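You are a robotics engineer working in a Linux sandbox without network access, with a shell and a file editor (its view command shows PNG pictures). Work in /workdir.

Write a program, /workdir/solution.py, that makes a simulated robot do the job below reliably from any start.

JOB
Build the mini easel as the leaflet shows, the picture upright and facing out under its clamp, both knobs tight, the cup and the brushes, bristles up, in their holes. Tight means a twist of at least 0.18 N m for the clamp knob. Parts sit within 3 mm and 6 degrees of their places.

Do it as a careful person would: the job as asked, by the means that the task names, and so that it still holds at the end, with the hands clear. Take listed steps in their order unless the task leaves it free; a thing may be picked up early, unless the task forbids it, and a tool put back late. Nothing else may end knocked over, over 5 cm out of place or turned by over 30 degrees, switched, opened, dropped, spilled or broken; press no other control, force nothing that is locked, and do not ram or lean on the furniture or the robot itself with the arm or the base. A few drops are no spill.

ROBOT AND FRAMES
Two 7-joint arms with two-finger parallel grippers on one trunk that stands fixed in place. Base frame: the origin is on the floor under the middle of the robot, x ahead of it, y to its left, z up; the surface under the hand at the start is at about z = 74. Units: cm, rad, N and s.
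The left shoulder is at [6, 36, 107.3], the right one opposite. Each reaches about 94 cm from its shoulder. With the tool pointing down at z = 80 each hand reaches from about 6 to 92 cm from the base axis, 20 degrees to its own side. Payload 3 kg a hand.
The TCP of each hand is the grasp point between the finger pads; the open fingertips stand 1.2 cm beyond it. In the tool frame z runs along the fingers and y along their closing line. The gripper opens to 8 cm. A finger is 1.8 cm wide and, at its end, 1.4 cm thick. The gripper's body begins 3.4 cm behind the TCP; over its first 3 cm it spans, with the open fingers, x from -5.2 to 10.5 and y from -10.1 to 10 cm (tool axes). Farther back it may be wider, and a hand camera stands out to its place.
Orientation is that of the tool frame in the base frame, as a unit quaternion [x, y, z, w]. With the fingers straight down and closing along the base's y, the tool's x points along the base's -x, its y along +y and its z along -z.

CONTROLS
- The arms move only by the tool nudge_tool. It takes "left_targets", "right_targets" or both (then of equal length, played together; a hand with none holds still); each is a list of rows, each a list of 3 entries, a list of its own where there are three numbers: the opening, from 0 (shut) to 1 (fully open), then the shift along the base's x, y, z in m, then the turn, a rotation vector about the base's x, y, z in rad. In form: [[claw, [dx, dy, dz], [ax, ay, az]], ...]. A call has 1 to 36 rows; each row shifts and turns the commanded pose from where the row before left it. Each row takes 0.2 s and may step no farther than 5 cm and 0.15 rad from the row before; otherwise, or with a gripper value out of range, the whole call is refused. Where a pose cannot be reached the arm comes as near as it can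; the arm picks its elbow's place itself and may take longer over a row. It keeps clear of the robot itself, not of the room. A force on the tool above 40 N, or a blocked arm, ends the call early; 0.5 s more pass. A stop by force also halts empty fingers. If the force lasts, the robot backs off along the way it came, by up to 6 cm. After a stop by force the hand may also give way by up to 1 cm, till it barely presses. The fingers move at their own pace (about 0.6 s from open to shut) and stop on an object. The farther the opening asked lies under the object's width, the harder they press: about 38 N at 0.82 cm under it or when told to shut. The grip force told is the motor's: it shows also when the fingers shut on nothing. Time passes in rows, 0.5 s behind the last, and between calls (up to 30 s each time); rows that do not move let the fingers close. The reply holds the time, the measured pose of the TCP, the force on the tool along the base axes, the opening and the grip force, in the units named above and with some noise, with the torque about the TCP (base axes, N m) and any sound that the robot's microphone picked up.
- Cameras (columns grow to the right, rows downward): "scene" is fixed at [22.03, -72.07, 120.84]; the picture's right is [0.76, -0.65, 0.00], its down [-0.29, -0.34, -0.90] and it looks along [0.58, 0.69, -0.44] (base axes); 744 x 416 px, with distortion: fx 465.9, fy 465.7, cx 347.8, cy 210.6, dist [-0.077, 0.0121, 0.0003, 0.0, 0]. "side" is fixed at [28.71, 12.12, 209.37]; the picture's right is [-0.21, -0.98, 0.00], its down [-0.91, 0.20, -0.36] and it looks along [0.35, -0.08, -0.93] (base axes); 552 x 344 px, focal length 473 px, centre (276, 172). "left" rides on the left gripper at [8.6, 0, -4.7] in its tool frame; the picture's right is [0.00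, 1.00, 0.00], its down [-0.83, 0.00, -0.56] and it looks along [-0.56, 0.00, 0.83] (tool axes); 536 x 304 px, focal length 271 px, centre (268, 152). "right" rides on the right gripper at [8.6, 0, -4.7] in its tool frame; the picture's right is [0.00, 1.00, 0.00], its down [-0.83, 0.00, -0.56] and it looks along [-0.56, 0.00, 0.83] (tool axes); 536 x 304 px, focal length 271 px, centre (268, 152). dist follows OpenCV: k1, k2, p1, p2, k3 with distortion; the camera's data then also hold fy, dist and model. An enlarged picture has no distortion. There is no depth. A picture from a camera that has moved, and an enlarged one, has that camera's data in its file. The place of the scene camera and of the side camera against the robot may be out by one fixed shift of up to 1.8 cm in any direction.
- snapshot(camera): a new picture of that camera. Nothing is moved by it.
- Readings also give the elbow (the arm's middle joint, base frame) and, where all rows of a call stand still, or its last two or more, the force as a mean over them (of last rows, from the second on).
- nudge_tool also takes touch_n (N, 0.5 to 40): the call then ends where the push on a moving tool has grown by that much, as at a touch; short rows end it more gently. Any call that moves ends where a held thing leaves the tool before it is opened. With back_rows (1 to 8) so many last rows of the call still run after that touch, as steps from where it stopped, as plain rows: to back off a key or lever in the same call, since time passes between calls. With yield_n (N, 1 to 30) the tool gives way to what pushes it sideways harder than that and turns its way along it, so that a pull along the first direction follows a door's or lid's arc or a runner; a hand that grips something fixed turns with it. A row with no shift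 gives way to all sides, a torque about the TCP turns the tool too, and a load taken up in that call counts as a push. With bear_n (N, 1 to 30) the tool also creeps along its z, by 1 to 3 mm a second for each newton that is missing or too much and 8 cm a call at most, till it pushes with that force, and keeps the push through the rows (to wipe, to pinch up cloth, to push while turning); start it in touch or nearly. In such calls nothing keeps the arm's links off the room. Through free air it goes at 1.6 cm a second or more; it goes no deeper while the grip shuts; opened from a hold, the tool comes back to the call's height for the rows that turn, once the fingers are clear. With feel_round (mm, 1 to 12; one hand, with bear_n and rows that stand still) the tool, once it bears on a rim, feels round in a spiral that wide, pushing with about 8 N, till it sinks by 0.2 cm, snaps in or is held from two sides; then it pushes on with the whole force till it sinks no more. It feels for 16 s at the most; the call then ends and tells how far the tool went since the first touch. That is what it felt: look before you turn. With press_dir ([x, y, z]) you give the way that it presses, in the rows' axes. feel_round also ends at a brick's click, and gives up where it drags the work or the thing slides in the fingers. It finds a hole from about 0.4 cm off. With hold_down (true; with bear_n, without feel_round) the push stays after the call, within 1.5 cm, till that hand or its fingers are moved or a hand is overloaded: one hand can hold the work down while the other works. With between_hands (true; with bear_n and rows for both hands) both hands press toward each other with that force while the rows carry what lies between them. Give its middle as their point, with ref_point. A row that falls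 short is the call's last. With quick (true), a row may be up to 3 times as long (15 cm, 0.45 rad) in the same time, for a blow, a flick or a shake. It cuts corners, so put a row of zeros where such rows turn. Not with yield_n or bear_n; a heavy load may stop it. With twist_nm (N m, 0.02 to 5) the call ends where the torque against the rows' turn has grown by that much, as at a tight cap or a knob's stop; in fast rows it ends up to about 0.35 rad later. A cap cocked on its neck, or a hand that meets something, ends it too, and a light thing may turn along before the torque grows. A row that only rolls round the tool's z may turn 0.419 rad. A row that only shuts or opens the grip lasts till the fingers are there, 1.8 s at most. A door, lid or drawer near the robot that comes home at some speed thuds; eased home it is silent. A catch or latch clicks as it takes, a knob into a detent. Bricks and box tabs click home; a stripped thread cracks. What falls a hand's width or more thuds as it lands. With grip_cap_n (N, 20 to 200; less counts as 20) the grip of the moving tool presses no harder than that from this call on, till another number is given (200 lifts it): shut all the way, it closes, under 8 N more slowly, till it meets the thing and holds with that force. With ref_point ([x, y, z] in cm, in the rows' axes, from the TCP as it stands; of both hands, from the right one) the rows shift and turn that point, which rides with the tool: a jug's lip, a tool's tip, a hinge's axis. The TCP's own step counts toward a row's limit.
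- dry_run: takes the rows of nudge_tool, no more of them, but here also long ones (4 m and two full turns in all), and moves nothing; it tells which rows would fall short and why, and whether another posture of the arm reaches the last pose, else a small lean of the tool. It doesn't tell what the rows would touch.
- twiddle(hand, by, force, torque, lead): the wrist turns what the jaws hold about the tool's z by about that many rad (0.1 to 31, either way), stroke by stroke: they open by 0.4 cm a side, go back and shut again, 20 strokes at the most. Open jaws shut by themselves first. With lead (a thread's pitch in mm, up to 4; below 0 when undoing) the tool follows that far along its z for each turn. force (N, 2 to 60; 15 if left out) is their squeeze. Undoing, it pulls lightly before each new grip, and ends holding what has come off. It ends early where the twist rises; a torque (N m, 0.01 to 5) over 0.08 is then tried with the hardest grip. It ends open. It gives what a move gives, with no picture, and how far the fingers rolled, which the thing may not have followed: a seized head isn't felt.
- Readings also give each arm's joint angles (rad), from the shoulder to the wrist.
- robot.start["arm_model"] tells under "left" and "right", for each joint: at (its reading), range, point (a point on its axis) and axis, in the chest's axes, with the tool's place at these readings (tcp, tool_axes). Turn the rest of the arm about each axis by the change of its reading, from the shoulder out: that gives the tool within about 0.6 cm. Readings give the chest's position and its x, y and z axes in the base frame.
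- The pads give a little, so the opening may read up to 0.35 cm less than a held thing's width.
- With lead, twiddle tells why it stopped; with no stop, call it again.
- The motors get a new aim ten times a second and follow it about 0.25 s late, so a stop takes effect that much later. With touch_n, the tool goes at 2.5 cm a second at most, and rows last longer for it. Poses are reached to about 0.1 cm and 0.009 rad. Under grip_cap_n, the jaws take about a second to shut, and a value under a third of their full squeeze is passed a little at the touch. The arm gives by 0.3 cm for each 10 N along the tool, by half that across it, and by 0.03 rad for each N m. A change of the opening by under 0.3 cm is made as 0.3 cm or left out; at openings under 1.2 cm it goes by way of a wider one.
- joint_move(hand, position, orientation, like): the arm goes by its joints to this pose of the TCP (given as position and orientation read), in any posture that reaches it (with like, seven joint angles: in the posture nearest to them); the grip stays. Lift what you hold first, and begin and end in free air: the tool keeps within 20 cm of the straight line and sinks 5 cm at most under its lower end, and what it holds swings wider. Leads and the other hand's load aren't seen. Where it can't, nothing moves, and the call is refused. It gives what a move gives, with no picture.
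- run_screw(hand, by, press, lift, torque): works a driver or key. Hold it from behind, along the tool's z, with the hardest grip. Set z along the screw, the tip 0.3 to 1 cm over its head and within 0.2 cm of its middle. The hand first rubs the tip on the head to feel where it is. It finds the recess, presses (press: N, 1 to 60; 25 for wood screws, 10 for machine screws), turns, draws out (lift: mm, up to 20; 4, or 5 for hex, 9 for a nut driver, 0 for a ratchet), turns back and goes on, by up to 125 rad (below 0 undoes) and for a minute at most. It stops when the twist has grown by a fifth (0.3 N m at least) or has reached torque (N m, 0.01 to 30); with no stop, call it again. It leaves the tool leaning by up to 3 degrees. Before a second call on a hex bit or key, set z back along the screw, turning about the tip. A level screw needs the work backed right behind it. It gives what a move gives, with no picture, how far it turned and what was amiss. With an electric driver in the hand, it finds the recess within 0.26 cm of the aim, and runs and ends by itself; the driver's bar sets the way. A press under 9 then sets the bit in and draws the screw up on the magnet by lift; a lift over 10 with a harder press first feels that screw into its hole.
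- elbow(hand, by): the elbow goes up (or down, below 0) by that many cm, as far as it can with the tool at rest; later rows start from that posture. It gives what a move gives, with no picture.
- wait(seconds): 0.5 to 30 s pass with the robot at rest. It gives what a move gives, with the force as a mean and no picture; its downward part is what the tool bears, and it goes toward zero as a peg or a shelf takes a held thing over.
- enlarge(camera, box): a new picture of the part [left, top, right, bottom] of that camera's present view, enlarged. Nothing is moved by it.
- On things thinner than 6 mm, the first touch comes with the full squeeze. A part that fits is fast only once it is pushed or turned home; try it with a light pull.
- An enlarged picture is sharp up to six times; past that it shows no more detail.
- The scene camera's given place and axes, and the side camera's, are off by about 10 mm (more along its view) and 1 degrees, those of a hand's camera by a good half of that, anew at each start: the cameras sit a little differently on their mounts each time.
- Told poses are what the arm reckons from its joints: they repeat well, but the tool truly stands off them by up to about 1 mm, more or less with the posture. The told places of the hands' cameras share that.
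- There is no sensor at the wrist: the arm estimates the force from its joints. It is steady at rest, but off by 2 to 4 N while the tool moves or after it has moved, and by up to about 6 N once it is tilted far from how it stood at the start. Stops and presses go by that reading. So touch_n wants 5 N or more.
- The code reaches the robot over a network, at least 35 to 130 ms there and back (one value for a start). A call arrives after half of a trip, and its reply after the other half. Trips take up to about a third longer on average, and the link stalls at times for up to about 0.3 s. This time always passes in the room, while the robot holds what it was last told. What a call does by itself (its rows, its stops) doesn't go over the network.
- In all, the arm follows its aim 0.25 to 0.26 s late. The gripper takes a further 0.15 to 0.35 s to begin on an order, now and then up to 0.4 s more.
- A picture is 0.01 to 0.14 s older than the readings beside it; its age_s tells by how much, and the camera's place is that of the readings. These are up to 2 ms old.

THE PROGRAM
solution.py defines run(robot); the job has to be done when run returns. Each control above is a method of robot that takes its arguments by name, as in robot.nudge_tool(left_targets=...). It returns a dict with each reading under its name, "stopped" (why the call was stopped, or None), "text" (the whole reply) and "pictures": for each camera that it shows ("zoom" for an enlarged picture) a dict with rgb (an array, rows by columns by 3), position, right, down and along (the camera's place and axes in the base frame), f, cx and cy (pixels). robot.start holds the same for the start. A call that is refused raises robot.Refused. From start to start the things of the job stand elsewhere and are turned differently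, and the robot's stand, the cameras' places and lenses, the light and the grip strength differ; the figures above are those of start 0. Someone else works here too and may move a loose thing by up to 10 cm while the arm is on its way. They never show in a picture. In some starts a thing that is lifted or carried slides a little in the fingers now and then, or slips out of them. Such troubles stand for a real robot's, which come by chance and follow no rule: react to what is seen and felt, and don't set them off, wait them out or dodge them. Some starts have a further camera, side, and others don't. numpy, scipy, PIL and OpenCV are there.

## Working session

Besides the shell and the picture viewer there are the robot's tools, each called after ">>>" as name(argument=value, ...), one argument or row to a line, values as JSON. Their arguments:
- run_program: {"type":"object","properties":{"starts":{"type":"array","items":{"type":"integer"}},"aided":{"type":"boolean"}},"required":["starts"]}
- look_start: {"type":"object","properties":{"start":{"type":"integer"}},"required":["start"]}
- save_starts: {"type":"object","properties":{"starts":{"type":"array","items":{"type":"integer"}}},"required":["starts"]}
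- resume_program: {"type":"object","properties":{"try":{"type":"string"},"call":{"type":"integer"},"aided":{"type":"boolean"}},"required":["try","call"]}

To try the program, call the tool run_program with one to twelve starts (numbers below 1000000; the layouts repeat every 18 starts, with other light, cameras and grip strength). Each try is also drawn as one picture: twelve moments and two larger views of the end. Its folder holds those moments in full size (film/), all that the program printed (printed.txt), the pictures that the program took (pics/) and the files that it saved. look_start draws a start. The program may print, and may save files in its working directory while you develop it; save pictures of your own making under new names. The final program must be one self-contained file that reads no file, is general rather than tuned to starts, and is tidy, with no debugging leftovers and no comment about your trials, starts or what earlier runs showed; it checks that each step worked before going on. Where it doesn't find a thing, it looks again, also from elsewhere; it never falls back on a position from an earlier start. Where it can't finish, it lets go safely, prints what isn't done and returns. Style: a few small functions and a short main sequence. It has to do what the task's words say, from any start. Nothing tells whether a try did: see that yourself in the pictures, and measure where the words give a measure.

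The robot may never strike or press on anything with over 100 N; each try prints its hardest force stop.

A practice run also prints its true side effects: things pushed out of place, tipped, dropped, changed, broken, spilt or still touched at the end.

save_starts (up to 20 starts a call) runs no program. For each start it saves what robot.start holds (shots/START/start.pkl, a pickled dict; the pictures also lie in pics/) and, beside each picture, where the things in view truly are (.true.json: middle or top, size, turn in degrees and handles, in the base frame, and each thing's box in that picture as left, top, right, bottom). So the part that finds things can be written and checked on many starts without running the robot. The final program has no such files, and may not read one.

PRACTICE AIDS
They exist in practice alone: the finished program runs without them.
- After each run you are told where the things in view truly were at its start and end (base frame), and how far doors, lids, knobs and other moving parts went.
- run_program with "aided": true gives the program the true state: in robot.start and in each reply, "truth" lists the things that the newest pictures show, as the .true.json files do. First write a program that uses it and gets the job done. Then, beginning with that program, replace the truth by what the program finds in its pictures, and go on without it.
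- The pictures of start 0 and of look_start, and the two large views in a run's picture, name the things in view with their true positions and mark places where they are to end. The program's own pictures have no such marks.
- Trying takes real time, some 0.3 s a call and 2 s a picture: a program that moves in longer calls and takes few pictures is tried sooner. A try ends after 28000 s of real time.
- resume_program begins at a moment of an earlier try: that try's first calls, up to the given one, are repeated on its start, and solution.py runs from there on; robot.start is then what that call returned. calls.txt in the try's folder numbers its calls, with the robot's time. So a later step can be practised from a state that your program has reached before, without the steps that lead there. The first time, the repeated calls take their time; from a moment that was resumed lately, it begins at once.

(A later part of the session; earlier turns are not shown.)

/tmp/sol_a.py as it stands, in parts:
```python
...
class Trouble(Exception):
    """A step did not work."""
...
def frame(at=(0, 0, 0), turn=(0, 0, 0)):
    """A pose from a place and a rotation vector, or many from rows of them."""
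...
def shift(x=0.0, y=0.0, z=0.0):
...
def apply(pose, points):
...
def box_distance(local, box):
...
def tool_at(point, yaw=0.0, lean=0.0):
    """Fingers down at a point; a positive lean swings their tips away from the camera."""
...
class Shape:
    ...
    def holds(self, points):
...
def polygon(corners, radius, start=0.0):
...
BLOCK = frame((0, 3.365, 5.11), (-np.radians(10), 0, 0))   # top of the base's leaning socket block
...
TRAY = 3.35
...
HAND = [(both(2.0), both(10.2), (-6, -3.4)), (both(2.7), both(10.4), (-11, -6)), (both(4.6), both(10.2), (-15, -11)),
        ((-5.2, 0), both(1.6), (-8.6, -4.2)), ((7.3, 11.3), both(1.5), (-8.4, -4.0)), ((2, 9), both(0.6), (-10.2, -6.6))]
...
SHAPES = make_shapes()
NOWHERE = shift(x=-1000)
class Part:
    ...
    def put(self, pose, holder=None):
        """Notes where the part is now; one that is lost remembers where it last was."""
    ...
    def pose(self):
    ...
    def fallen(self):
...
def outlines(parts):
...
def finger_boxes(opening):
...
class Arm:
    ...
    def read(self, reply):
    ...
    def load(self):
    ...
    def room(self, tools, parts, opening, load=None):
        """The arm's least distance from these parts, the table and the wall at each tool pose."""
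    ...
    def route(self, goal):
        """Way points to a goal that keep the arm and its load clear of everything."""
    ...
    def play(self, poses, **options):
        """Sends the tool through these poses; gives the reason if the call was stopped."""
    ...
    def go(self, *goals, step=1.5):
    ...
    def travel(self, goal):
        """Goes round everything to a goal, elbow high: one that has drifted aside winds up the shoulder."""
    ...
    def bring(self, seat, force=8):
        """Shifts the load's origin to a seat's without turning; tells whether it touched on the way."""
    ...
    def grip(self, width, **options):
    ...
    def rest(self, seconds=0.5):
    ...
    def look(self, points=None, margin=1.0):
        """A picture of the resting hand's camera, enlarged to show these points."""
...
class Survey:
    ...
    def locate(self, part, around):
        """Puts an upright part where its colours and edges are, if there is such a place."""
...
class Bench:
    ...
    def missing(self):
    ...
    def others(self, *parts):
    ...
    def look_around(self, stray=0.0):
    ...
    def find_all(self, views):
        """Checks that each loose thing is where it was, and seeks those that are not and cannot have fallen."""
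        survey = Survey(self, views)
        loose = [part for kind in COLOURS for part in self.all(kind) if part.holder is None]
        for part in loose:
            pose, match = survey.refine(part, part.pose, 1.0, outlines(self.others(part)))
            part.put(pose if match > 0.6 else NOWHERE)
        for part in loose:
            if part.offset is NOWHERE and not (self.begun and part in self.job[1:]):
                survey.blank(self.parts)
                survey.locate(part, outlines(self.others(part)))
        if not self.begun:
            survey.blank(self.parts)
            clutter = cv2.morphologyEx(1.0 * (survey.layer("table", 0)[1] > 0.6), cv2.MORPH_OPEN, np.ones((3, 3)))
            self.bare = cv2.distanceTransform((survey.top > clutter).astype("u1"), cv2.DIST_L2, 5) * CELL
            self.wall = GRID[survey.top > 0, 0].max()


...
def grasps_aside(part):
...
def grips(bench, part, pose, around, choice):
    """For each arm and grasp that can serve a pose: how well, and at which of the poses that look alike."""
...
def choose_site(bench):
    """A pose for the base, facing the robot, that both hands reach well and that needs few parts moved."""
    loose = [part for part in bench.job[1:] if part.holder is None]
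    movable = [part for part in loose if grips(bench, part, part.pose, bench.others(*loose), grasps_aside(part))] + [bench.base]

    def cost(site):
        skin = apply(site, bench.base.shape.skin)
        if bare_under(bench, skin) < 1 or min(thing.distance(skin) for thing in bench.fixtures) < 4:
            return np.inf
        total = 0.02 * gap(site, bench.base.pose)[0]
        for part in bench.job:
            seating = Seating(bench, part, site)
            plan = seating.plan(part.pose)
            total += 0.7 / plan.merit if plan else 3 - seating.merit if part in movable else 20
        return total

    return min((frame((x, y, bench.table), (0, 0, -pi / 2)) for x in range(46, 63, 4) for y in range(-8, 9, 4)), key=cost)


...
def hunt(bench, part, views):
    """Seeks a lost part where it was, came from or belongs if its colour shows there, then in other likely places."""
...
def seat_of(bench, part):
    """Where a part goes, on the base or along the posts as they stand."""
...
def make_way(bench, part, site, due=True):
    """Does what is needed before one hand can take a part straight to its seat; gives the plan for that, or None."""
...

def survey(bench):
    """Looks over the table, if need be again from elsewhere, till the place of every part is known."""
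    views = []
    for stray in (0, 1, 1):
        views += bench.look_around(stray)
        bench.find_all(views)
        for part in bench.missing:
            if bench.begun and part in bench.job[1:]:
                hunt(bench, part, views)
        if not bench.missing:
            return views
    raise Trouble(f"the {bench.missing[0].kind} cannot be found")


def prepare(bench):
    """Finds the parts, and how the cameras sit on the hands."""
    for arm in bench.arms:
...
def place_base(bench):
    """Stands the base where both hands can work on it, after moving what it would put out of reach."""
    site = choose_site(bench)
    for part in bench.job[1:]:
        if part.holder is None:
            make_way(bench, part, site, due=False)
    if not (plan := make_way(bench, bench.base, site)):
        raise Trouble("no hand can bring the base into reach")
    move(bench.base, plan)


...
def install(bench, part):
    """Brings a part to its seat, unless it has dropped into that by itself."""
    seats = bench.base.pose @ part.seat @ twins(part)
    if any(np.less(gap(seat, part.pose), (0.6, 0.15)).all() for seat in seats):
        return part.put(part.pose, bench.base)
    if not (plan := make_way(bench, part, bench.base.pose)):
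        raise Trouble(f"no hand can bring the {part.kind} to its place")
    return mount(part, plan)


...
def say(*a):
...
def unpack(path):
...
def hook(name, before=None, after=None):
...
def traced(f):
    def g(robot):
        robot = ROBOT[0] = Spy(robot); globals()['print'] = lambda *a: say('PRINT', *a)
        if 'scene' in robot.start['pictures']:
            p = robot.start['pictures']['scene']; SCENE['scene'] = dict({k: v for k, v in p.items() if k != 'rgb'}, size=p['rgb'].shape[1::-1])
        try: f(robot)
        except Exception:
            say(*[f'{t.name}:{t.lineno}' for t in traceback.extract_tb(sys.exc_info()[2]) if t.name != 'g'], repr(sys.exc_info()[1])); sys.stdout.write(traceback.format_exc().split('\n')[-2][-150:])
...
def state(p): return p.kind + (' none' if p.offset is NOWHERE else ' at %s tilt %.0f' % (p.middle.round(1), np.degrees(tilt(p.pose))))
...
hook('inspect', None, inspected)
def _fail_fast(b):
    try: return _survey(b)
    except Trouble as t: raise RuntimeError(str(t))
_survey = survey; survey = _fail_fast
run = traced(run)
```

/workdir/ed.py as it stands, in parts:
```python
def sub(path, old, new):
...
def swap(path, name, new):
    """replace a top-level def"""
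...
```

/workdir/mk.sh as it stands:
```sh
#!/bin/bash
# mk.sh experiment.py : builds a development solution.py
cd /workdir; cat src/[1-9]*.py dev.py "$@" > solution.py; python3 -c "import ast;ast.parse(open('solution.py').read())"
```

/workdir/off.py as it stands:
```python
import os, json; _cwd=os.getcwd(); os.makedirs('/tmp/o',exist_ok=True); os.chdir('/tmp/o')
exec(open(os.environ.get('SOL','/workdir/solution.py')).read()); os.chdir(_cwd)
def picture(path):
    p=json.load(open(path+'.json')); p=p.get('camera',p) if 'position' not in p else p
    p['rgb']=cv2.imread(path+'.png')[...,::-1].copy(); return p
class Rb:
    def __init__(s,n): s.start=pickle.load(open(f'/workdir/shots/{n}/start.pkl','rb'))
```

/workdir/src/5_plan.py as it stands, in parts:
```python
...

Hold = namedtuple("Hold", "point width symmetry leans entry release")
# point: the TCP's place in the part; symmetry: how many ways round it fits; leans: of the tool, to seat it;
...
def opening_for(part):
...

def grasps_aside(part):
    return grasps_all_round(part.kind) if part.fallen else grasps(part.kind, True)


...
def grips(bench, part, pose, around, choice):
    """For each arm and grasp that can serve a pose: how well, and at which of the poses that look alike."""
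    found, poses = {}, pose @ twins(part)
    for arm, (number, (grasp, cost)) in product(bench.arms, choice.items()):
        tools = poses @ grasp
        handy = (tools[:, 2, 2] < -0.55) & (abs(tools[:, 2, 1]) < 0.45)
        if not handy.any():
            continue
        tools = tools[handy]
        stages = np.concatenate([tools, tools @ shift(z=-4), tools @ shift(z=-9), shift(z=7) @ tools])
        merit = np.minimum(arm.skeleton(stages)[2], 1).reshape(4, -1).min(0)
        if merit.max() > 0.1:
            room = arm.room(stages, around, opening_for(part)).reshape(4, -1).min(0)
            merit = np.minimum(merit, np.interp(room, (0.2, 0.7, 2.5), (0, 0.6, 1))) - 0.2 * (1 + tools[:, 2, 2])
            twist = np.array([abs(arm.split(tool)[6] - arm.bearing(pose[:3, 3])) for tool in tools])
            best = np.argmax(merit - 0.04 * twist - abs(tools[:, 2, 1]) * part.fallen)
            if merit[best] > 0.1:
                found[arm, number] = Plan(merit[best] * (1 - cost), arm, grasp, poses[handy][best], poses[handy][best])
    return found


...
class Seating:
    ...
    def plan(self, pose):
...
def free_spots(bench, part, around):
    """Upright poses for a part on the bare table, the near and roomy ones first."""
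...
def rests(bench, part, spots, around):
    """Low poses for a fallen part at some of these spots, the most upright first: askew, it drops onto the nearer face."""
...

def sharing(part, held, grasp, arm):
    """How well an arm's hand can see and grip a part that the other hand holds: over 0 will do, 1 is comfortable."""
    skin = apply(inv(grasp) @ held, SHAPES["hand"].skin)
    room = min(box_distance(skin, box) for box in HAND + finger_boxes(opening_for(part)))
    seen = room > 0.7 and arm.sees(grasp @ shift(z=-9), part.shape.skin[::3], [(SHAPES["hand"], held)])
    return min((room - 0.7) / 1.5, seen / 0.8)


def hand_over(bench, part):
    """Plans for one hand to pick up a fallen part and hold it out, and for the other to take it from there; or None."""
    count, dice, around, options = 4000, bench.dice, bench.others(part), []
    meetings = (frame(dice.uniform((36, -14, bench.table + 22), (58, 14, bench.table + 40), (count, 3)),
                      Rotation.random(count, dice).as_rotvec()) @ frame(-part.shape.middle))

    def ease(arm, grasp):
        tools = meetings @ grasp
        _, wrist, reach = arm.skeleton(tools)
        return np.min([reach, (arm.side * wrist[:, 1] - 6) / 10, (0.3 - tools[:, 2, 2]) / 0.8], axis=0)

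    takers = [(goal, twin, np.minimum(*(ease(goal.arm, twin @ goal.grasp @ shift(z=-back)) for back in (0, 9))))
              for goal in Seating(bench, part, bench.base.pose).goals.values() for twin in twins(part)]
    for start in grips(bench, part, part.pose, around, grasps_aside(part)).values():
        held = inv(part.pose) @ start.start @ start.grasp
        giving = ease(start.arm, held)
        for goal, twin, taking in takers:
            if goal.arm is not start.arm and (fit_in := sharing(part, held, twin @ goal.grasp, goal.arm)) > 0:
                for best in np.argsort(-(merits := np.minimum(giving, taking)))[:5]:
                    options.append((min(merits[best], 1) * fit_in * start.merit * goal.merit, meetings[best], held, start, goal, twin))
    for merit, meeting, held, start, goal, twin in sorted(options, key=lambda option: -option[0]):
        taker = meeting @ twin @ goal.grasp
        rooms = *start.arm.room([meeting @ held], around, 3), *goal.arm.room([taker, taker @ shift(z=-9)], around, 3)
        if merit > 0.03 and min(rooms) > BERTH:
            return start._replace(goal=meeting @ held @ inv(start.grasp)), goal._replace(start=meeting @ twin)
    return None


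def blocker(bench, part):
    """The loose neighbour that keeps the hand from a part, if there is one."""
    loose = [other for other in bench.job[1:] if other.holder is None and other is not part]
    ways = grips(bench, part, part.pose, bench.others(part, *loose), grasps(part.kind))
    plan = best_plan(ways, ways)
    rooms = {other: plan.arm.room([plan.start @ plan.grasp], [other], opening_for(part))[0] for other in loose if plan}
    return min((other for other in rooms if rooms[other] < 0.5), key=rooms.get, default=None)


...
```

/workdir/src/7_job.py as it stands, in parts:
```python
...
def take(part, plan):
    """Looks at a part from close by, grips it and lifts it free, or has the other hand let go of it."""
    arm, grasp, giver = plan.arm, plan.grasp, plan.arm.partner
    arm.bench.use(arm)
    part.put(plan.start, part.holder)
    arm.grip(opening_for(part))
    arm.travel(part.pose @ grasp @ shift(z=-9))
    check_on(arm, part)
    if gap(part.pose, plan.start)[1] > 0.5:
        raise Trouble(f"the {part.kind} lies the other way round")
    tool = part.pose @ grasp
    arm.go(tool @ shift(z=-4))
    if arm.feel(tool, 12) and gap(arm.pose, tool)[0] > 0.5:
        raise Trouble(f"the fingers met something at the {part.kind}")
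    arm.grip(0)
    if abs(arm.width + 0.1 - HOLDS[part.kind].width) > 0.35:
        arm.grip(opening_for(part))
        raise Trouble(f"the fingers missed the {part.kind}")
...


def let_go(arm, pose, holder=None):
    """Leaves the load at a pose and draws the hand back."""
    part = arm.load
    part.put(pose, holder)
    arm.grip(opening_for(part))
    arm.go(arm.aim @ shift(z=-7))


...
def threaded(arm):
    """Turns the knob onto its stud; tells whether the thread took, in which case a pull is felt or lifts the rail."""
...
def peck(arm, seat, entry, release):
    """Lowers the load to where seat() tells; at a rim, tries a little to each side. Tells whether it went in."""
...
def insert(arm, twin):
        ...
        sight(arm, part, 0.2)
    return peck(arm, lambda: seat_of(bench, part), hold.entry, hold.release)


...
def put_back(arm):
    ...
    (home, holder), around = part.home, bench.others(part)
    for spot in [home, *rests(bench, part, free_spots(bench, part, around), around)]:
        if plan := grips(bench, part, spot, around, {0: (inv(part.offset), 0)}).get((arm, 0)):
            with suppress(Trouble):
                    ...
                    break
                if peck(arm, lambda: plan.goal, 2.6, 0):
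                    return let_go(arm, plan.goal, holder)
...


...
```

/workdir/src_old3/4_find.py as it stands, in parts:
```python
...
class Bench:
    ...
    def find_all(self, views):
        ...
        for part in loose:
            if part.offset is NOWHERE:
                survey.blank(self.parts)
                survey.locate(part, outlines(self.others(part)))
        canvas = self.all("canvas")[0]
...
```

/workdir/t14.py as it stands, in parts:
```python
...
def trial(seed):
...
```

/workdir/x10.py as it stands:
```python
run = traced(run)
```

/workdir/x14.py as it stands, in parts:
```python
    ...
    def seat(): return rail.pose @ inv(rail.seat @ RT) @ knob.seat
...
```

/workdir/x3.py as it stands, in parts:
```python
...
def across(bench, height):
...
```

View /workdir/runs/048_start55/film.png

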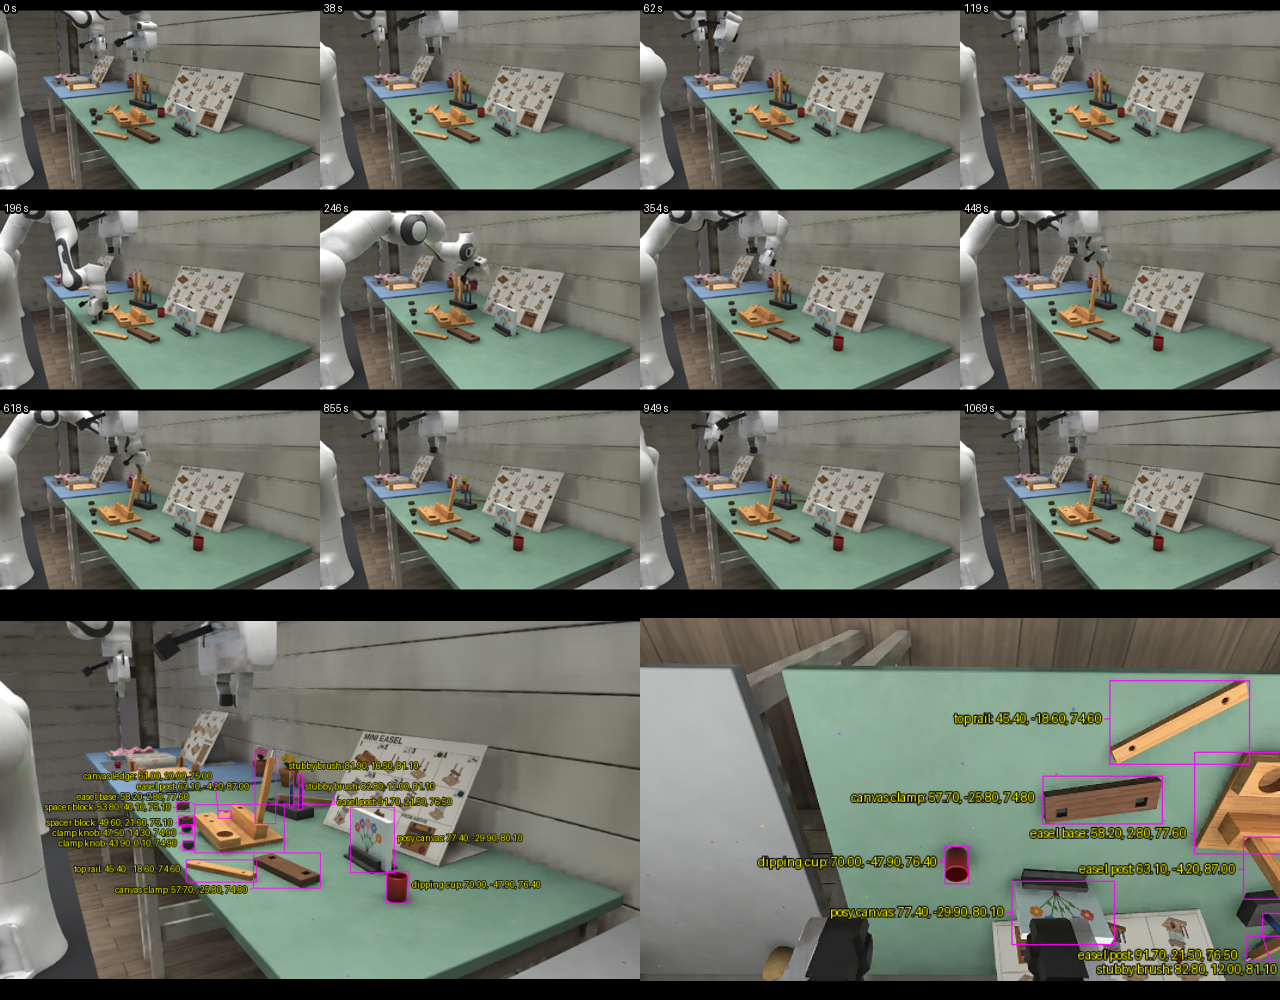

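```bash
cd /workdir
cat > t15.py <<'EOF'
# why no plan: t15.py pkl kind
exec(open('off.py').read())
for path in sys.argv[1:]:
    d=unpack(path); b=d['bench']; part=next(p for p in b.job if p.holder is not b.base and (p is not b.base or '043' in path))
    print(path,state(part),'axes',part.pose[:3,:3].T.round(2).tolist(),'wall',b.wall)
    ch=grasps_aside(part)
    for name,around in (('all',b.others(part)),('none',[])):
        g=grips(b,part,part.pose,around,ch); print(' ',name,len(g),max([p.merit for p in g.values()],default=0))
    for o in b.others(part):
        g=grips(b,part,part.pose,b.others(part,o),ch)
        if g: print('   without',o.kind,len(g),'%.2f'%max(p.merit for p in g.values()))
EOF
python3 t15.py runs/048_start55/c548.pkl runs/048_start66/c411.pkl runs/043_start0/c374.pkl 2>&1 | cut -c1-200 | head -50; grep "FAIL\|0\.[0-2]" /tmp/j1.txt; wc -l /tmp/j1.txt
```

```text
runs/048_start55/c548.pkl post at [91.7 21.6 76.4] tilt 100 axes [[-0.1, -0.99, 0.04], [-0.18, -0.02, -0.98], [0.98, -0.11, -0.18]] wall 109.99999999999966
  all 0 0
  none 17 0.7607702935090764
runs/048_start66/c411.pkl spacer at [57.4  9.  76.9] tilt 89 axes [[0.01, -0.0, -1.0], [0.78, 0.63, 0.01], [0.63, -0.78, 0.01]] wall 94.79999999999973
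  all 0 0
  none 80 0.9999870716413671
   without base 22 0.71
runs/043_start0/c374.pkl base at [90.8  8.9 76.9] tilt 0 axes [[1.0, 0.06, -0.0], [-0.06, 1.0, 0.0], [0.0, -0.0, 1.0]] wall 114.39999999999965
  all 0 0
  none 4 0.3656358779339453
   without brush 4 0.37
10 [58.  4.] ledge>(62,40) knob>(78,44) | none:base FAIL base at [81.46 -6.12]
14 [58. -4.] knob>(66,52) knob>(66,-48) cup>(78,-44) | none:base FAIL base at [80.5  12.14]
24 [58.  4.] spacer>(54,32) | leL0.2
36 [58.  0.] spacer>(62,48) spacer>(70,-40) knob>(74,52) cup>(58,-52) | none:base FAIL base at [78.26  5.53]
44 [58. -8.] none:clamp | clamp>(58,-52) none:brush FAIL brush at [83.88  1.19]
45 /tmp/j1.txt
```

```bash
cd /workdir; cp -r src src_old4; cat ed.py; cat > e5.py <<'EOF'
exec(open('ed.py').read())
s=open('src/5_plan.py').read()
a=s.index('Hold = namedtuple'); b=s.index('def grasps_aside')
s=s[:a]+'''Hold = namedtuple("Hold", "point symmetry leans entry caught release")
# point: the TCP's place in the part; symmetry: how many ways round it fits; leans: of the tool, to seat it;
# entry, caught and release: the heights over its seat where it goes in, is surely guided and is let go.
HOLDS = dict(
    base=Hold(BLOCK @ shift(z=-1.5), 1, (0,), 0, 0, 0),
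    post=Hold(shift(z=19.55), 4, (0, 0.25), 3.6, 2.8, 0),
    spacer=Hold(shift(z=1.45), 4, (0,), 19.1, 16.0, 14.7),
    ledge=Hold(shift(z=1.35), 1, (0,), 16.9, 13.6, 12.0),
    canvas=Hold(shift(z=10.0), 1, (0,), 0.8, 0.4, 0),
    clamp=Hold(shift(z=1.45), 1, (0,), 4.8, 1.6, 0),
    rail=Hold(shift(z=1.35), 2, (0,), 2.0, 1.1, 0),
    knob=Hold(shift(z=1.5), 10, (0,), 0.8, 1.1, 0.7),
    cup=Hold(shift(z=4.0), 12, (0, 0.3), 1.95, 1.2, 0),
    brush=Hold(shift(z=10.5), 12, (0, 0.3), 1.95, 1.2, 0))
LIFT = 6.0                                          # frees any part and clears the low ones
SLACK = 1.1                                         # by how much the jaws open wider than the part
Plan = namedtuple("Plan", "merit arm grasp width start goal")


def usable(kind, candidates):
    """Numbers those of the tool poses and costs at which the part fits the hand, and adds its width between the pads."""
    shape, found = SHAPES[kind], []
    jaws = np.array(list(product([0], np.arange(-3.99, 4, 0.02), (0, 0.5, 1))))
    for grasp, cost in candidates:
        width = 0.02 * shape.holds(apply(grasp, jaws)).reshape(-1, 3).any(1).sum()
        if 0.9 < width < 5.6 and min(box_distance(apply(inv(grasp), shape.skin), box) for box in HAND) > 0.15:
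            found.append((grasp, cost, width))
    return dict(enumerate(found))


@cache
def grasps(kind, aside=False):
    """Tool poses in an upright part's frame. There are more for only moving it on the table."""
    hold = HOLDS[kind]
    points = [hold.point] + [shift(0, -6, TRAY - 0.55)] * (kind == "base")
    leans = (0, 0.3, -0.3, 0.55, -0.55) if aside else hold.leans
    slides = (0, -4, 4) if aside and kind in ("base", "ledge", "clamp", "rail") else (0,)
    return usable(kind, ((point @ tool_at((slide, 0, 0.3 * (lean not in hold.leans)), flip, lean),
                          0.5 * abs(lean) + 0.06 * abs(slide) + 0.3 * (point is not hold.point))
                         for point, flip, lean, slide in product(points, (0, pi)[:1 + hold.symmetry % 2], leans, slides)))


@cache
def grasps_all_round(kind):
    """The like for a part that has fallen over: by its sides or by its top and bottom, and from any direction."""
    shape, found = SHAPES[kind], []
    half = np.ptp(shape.bounds, axis=1) / 2
    slides = np.outer((0, 0.45, -0.45, 0.8, -0.8), half * (half == half.max()))[:1 + 4 * (half.max() > 5)]
    for roll, flip, lean, slide, short in product((0, pi / 2), (0, pi), np.arange(40) * pi / 20, slides, (0.8, 1.3)):
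        tool = frame(shape.middle + slide, (roll, 0, 0)) @ tool_at((0, 0, 0), flip, lean)
        depth = ((half + np.sign(tool[:3, 2]) * slide) / (abs(tool[:3, 2]) + 1e-9)).min()
        if roll or not flip or HOLDS[kind].symmetry == 1:
            found.append((tool @ shift(z=-max(short, depth - 1.8)), 0.04 * norm(slide) + 0.2 * (short - 0.8 + roll)))
    return usable(kind, found)


'''+s[b:]
open('src/5_plan.py','w').write(s)
sub(5,'(number, (grasp, cost)) in','(number, (grasp, cost, width)) in')
sub(5,'arm.room(stages, around, opening_for(part))','arm.room(stages, around, width + SLACK)')
sub(5,'arm, grasp, poses[handy][best], poses[handy][best])','arm, grasp, width, *[poses[handy][best]] * 2)')
sub(5,'def sharing(part, held, grasp, arm):','def sharing(part, held, grasp, width, arm):')
sub(5,'HAND + finger_boxes(opening_for(part)))','HAND + finger_boxes(width + SLACK))')
sub(5,'twin @ goal.grasp, goal.arm)) > 0','twin @ goal.grasp, goal.width, goal.arm)) > 0')
sub(5,'[other], opening_for(part))[0]','[other], plan.width + SLACK)[0]')
s=open('src/7_job.py').read()
s=s.replace('''    arm.grip(opening_for(part))
    arm.travel(part.pose''','''    arm.grip(plan.width + SLACK)
    arm.travel(part.pose''').replace('''HOLDS[part.kind].width) > 0.35:
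        arm.grip(opening_for(part))''','''plan.width) > 0.35:
        arm.grip(max(plan.width, arm.width) + SLACK)''').replace('''    part = arm.load
    part.put(pose, holder)
    arm.grip(opening_for(part))''','''    arm.load.put(pose, holder)
    arm.grip(arm.width + SLACK)''')
open('src/7_job.py','w').write(s)
swap(7,'peck','''def peck(arm, seat, entry, caught, release):
    """Lowers the load to where seat() tells; at a rim, tries a little to each side. Tells whether it went in."""
    part, end = arm.load, release - 0.5 * (release < 1)
    for aside in [(0, 0), *polygon(6, 0.13)]:
        goal = seat() @ shift(*aside)
        for height in (entry + 0.9, entry + 0.4, end):
            if arm.bring(goal @ shift(z=height)):
                break
        height = (inv(goal) @ part.pose)[2, 3]
        if release + 0.4 < height < caught:
            arm.bring(goal @ shift(z=end), 20)
        if arm.empty or height < caught and (part.kind != "knob" or threaded(arm)):
            return True
        arm.bring(goal @ shift(z=max(entry, height) + 0.9), 25)
    arm.bring(seat() @ shift(z=max(entry, height) + 2), 25)
    return False
''')
sub(7,'hold.entry, hold.release)','hold.entry, hold.caught, hold.release)')
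sub(7,'''    for spot in [home, *rests(bench, part, free_spots(bench, part, around), around)]:
        if plan := grips(bench, part, spot, around, {0: (inv(part.offset), 0)}).get((arm, 0)):''','''    spots = free_spots(bench, part, around)
    for spot in [home, *rests(bench, part, spots, around), *spots]:
        if plan := grips(bench, part, spot, around, {0: (inv(part.offset), 0, arm.width)}).get((arm, 0)):''')
sub(7,'plan.goal, 2.6, 0)','plan.goal, 2.6, 1.6, 0)')
EOF
python3 e5.py; grep -n "opening_for\|\.width\b" src/*.py | cut -c1-150 | grep -v "arm.width\|self.width"; ./mk.sh x10.py
cat > /tmp/q.py <<'EOF'
exec(open('/workdir/off.py').read())
for k in HOLDS: print(k,[round(g[2],2) for g in grasps(k).values()],sorted({round(g[2],1) for g in grasps(k,True).values()}),len(grasps(k,True)),len(grasps_all_round(k)),sorted({round(g[2],1) for g in grasps_all_round(k).values()}))
EOF
python3 /tmp/q.py | sed 's/np.float64//g'; time python3 t15.py runs/048_start55/c548.pkl runs/048_start66/c411.pkl runs/043_start0/c374.pkl 2>&1 | cut -c1-200 | grep -v without
```

```text
def sub(path, old, new):
    import glob
    path = glob.glob(f'/workdir/src/{path}_*.py')[0] if isinstance(path, int) else path
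    s=open(path).read(); assert s.count(old)==1,(path,old[:60],s.count(old)); open(path,'w').write(s.replace(old,new))
def swap(path, name, new):
    """replace a top-level def"""
    import glob,re
    path = glob.glob(f'/workdir/src/{path}_*.py')[0] if isinstance(path, int) else path
    s=open(path).read(); m=re.search(r'^(?:def|class) %s\b.*?(?=\n\n\n\S|\n*\Z)'%name, s, re.S|re.M); assert m,name
    open(path,'w').write(s[:m.start()]+new.strip('\n')+s[m.end():])
src/5_plan.py:206:            if goal.arm is not start.arm and (fit_in := sharing(part, held, twin @ goal.grasp, goal.width, goal.arm)) > 0:
src/5_plan.py:222:    rooms = {other: plan.arm.room([plan.start @ plan.grasp], [other], plan.width + SLACK)[0] for other in loose if plan}
src/7_job.py:29:    arm.grip(plan.width + SLACK)
base [(3.4), (3.4), (5.46), (5.48)] [(3.4), (5.5)] 42 1064 [(1.0), (1.3), (1.9), (2.2), (2.3), (2.4), (2.5), (2.6), (2.7), (3.1), (3.4), (3.5), (3.6), (4.6)]
post [(1.6), (1.6)] [(1.6)] 5 315 [(1.2), (1.6), (4.4)]
spacer [(3.0)] [(3.0)] 5 240 [(2.2), (3.0)]
ledge [(5.2), (5.2)] [(5.2)] 26 964 [(1.2), (1.9), (5.2)]
canvas [(1.6), (1.6)] [(1.6)] 10 596 [(1.6)]
clamp [(5.1), (5.1)] [(5.1)] 26 1044 [(1.2), (1.7), (5.1)]
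rail [(2.4)] [(2.4)] 13 777 [(1.2), (2.4)]
knob [(2.68)] [(2.7)] 5 240 [(1.9), (2.7)]
cup [(4.0), (4.0)] [(4.0)] 5 240 [(3.8), (3.9), (4.0), (4.8)]
brush [(1.0), (1.0)] [(1.0)] 5 522 [(0.9), (1.0), (1.1), (1.2), (5.3)]
runs/048_start55/c548.pkl post at [91.7 21.6 76.4] tilt 100 axes [[-0.1, -0.99, 0.04], [-0.18, -0.02, -0.98], [0.98, -0.11, -0.18]] wall 109.99999999999966
  all 1 0.10717889990669766
  none 33 0.7409903942638071
runs/048_start66/c411.pkl spacer at [57.4  9.  76.9] tilt 89 axes [[0.01, -0.0, -1.0], [0.78, 0.63, 0.01], [0.63, -0.78, 0.01]] wall 94.79999999999973
  all 0 0
  none 376 0.9999870716413671
runs/043_start0/c374.pkl base at [90.8  8.9 76.9] tilt 0 axes [[1.0, 0.06, -0.0], [-0.06, 1.0, 0.0], [0.0, -0.0, 1.0]] wall 114.39999999999965
  all 0 0
  none 4 0.36098800400060255
real	1m0.879s
user	1m0.162s
sys	0m0.035s
```

```bash
cd /workdir; cat > e6.py <<'EOF'
exec(open('ed.py').read())
swap(5,'usable','''def usable(kind, candidates):
    """Numbers those of the tool poses and costs at which the part fits the hand, and adds its width between the pads."""
    shape, found = SHAPES[kind], []
    jaws = np.array(list(product((-0.9, 0, 0.9), np.arange(-4, 4, 0.05), (-2, -0.5, 0.4, 1.1))))
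    for grasp, cost in candidates:
        held = jaws[shape.holds(apply(grasp, jaws)), 1]
        middle, width = (held.min(initial=4) + held.max(initial=4 * (not len(held)))) / 2, np.ptp([0, *held])
        if abs(middle) < 0.25 and width < 5.6 and min(box_distance(apply(inv(grasp), shape.skin), box) for box in HAND) > 0.15:
            found.append((grasp, cost, width))
    return dict(enumerate(found))
''')
sub(5,'''        held = jaws[shape.holds(apply(grasp, jaws)), 1]
        middle, width = (held.min(initial=4) + held.max(initial=4 * (not len(held)))) / 2, np.ptp([0, *held])
        if abs(middle) < 0.25 and width < 5.6 and min(box_distance(apply(inv(grasp), shape.skin), box) for box in HAND) > 0.15:
            found.append((grasp, cost, width))''','''        across = jaws[shape.holds(apply(grasp, jaws)), 1]
        low, high = across.min(initial=0), across.max(initial=0)
        room = min(box_distance(apply(inv(grasp), shape.skin), box) for box in HAND)
        if abs(low + high) < 0.5 and 0.8 < high - low < 5.6 and room > 0.15:
            found.append((grasp, cost, high - low + 0.05))''')
sub(5,'(0, 0.3, -0.3, 0.55, -0.55) if aside','(0, 0.3, -0.3, 0.55, -0.55, 0.8) if aside')
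s=open('src/5_plan.py').read()
a=s.index('@cache\ndef grasps_all_round'); b=s.index('def grasps_aside')
s=s[:a]+'''@cache
def grasps_all_round(kind):
    """The like for a part that has fallen over: by its sides or by its top and bottom, and from any direction.

    A long part is also taken off its middle, and a small one askew, since the jaws turn it straight.
    """
    shape, found = SHAPES[kind], []
    half = np.ptp(shape.bounds, axis=1) / 2
    sides = [(0, 0), (pi / 2, 0), (pi / 2, pi), (0, pi)][:3 + HOLDS[kind].symmetry % 2]
    variants = [(share, 0) if half.max() > 5 else (0, share) for share in (0, 0.45, -0.45, 0.8, -0.8)]
    for (roll, flip), lean, (share, skew), short in product(sides, np.arange(40) * pi / 20, variants, (0.8, 1.3)):
        slide = share * half * (half == half.max())
        tool = frame(shape.middle + slide, (roll, 0, 0)) @ tool_at((0, 0, 0), flip, lean)
        depth = ((half + np.sign(tool[:3, 2]) * slide) / (abs(tool[:3, 2]) + 1e-9)).min()
        found.append((tool @ frame((0, 0, -max(short, depth - 1.8)), (0, 0, skew)),
                      0.04 * norm(slide) + 0.2 * (short - 0.8 + roll) + 0.5 * abs(skew) ** 0.3))
    return usable(kind, found)


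'''+s[b:]
open('src/5_plan.py','w').write(s)
sub(7,'if abs(arm.width + 0.1 - plan.width) > 0.35:','if arm.empty or not -0.45 - 2 * part.fallen < arm.width - plan.width < 0.25:')
EOF
python3 e6.py; ./mk.sh x10.py; time python3 /tmp/q.py | sed 's/np.float64//g'; sed -i 's/^    for o in b.others(part):/    for o in b.others(part)*("WHO" in os.environ):/' t15.py; time python3 t15.py runs/048_start55/c548.pkl runs/048_start66/c411.pkl 2>&1 | cut -c1-200 | grep -v without
```

```text
base [(3.4), (3.4), (5.45), (5.5)] [(3.4), (5.4), (5.5)] 44 76 [(4.7), (4.8), (4.9), (5.0), (5.1)]
post [(1.6), (1.6)] [(1.6)] 6 235 [(1.2), (1.6)]
spacer [(3.0)] [(3.0)] 6 1188 [(2.2), (3.0), (3.1), (3.2), (3.3), (3.4), (3.5), (3.6), (3.7), (3.8), (3.9), (4.0), (4.1), (4.2), (4.3)]
ledge [(5.2), (5.2)] [(5.2)] 30 614 [(1.8), (5.2)]
canvas [(1.6), (1.6)] [(1.6)] 12 596 [(1.6)]
clamp [(5.1), (5.1)] [(5.1)] 30 872 [(1.2), (1.7), (5.1)]
rail [(2.4)] [(2.4)] 15 777 [(1.2), (2.4)]
knob [(2.65)] [(2.6)] 6 1188 [(1.9), (2.2), (2.3), (2.4), (2.5), (2.6), (2.7), (2.8), (2.9)]
cup [(4.0), (3.95)] [(3.8), (3.9), (4.0)] 6 1160 [(3.8), (3.9), (4.0), (4.1), (4.2), (4.3), (4.4), (4.6), (4.7), (4.8), (4.9), (5.0), (5.1), (5.3), (5.4), (5.5), (5.6)]
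brush [(1.0), (0.95)] [(0.9), (1.0)] 3 243 [(0.9), (1.0), (1.1), (1.2)]
runs/048_start55/c548.pkl post at [91.7 21.6 76.4] tilt 100 axes [[-0.1, -0.99, 0.04], [-0.18, -0.02, -0.98], [0.98, -0.11, -0.18]] wall 109.99999999999966
  all 1 0.10717889990669766
  none 33 0.7409903942638071
runs/048_start66/c411.pkl spacer at [57.4  9.  76.9] tilt 89 axes [[0.01, -0.0, -1.0], [0.78, 0.63, 0.01], [0.63, -0.78, 0.01]] wall 94.79999999999973
  all 62 0.35993598571839797
  none 1770 0.9999870716413671
real	0m7.133s
user	0m7.258s
sys	0m0.044s

real	0m17.647s
user	0m17.791s
sys	0m0.059s
```

```bash
cd /workdir; cat > e7.py <<'EOF'
exec(open('ed.py').read())
sub(5,'(-2, -0.5, 0.4, 1.1))))','(-2, -1, 0, 0.5, 1.1))))')
sub(5,'0.8 < high - low < 5.6','0.7 < high - low < 5.6')
sub(4,'''                survey.locate(part, outlines(self.others(part)))
''','''                survey.locate(part, outlines(self.others(part)))
                if self.begun and part is self.base:
                    part.put(NOWHERE)
''')
sub(4,'"""Checks that each loose thing is where it was, and seeks those that are not and cannot have fallen."""','''"""Checks that each loose thing is where it was, and seeks those that are not and cannot have fallen.

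        A base that has moved may lie askew on something: its place is only noted for a closer look.
        """''')
swap(7,'survey','''def survey(bench):
    """Looks over the table, and again from elsewhere while things are missing. A part may be hidden till later."""
    views = []
    for stray in (0, 1, 1):
        views += bench.look_around(stray)
        bench.find_all(views)
        for part in bench.job * bench.begun:
            if part.offset is NOWHERE:
                hunt(bench, part, views)
        if not bench.missing:
            break
    for part in bench.missing:
        if not bench.begun or part not in bench.job[1:]:
            raise Trouble(f"the {part.kind} cannot be found")
    return views
''')
sub(7,'''    if not (plan := make_way(bench, part, bench.base.pose)):''','''    if part.offset is NOWHERE:
        raise Trouble(f"the {part.kind} cannot be found")
    if not (plan := make_way(bench, part, bench.base.pose)):''')
sub(7,'''        if part.holder is None:
            make_way''','''        if part.holder is None and part.offset is not NOWHERE:
            make_way''')
sub('dev.py','''def _fail_fast(b):
    try: return _survey(b)
    except Trouble as t: raise RuntimeError(str(t))
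_survey = survey; survey = _fail_fast''','''_LAST = []
def _fail_fast(*a):
    say('PRINT', *a)
    if _LAST[-1:] == [a] and ('no hand' in a[0] or 'cannot be found' in a[0]): raise RuntimeError(a[0])
    _LAST.append(a)''')
sub('dev.py',"globals()['print'] = lambda *a: say('PRINT', *a)","globals()['print'] = _fail_fast")
EOF
python3 e7.py; cat > x20.py <<'EOF'

# practice: the fingers let parts fall once, somewhere on a carry
_dice = None
KINDS = globals().get('KINDS', ('base', 'post', 'spacer', 'ledge', 'clamp', 'rail', 'knob', 'cup', 'brush')); CHANCE = globals().get('CHANCE', 0.6); _DONE = set()
def _drop(arm, goal):
    global _dice; _dice = _dice or np.random.default_rng(int(abs(arm.bench.base.pose[0, 3]) * 1e6))
    part = arm.load
    if part.kind in KINDS and id(part) not in _DONE:
        _DONE.add(id(part))
        if _dice.random() < CHANCE:
            poses = arm.path(arm.aim, arm.route(goal), 3.0); k = _dice.integers(1, max(2, len(poses) - 1))
            arm.play(poses[:k]); say('DROP', state(part))
            arm.claw = (arm.width + 1.2) / 8; arm.play(poses[k:k + 3] or [arm.aim]); arm.rest(); arm.grip(0)
            raise Trouble('practice drop')
_insert = insert
def insert(arm, twin):
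    part = arm.load
    _drop(arm, seat_of(arm.bench, part) @ shift(z=HOLDS[part.kind].entry + 2) @ twin @ inv(part.offset))
    return _insert(arm, twin)
hook('take', None, lambda r, part, plan: part.kind == 'base' and _drop(plan.arm, shift(z=LIFT) @ plan.goal @ inv(part.offset)))
run = traced(run)
EOF
./mk.sh x20.py; cp solution.py /tmp/sol_a.py; pkill -f t14.py; cat > /tmp/j.py <<'EOF'
import sys; sys.argv=['x']; exec(open('/workdir/t14.py').read())
for s in (10,14,36,44): trial(s)
EOF
SOL=/tmp/sol_a.py python3 /tmp/j.py
```

```text
10 [58.  4.] ledge>(62,40) knob>(78,44) | baL0.2
14 [58. -4.] knob>(66,52) knob>(66,-48) cup>(78,-44) | caR0.2
36 [58.  0.] spacer>(62,48) spacer>(70,-40) knob>(74,52) cup>(58,-52) | caR0.2
44 [58. -8.] none:clamp | clamp>(58,-52) none:brush FAIL brush at [83.88  1.19]
```

```bash
cd /workdir; python3 - <<'EOF'
exec(open('ed.py').read())
sub(5,'for x in range(46, 63, 4) for y in range(-8, 9, 4)), key=cost)','for x, y in SITES), key=cost)')
sub(5,'SLACK = 1.1 ','SITES = list(product(range(46, 63, 4), (-14, -8, -4, 0, 4, 8, 14)))\nSLACK = 1.1 ')
EOF
./mk.sh x20.py; cp solution.py /tmp/sol_a.py; (SOL=/tmp/sol_a.py nohup python3 t14.py 44 110 > /tmp/j1.txt 2>&1 &)
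```

```text
(no output)
```

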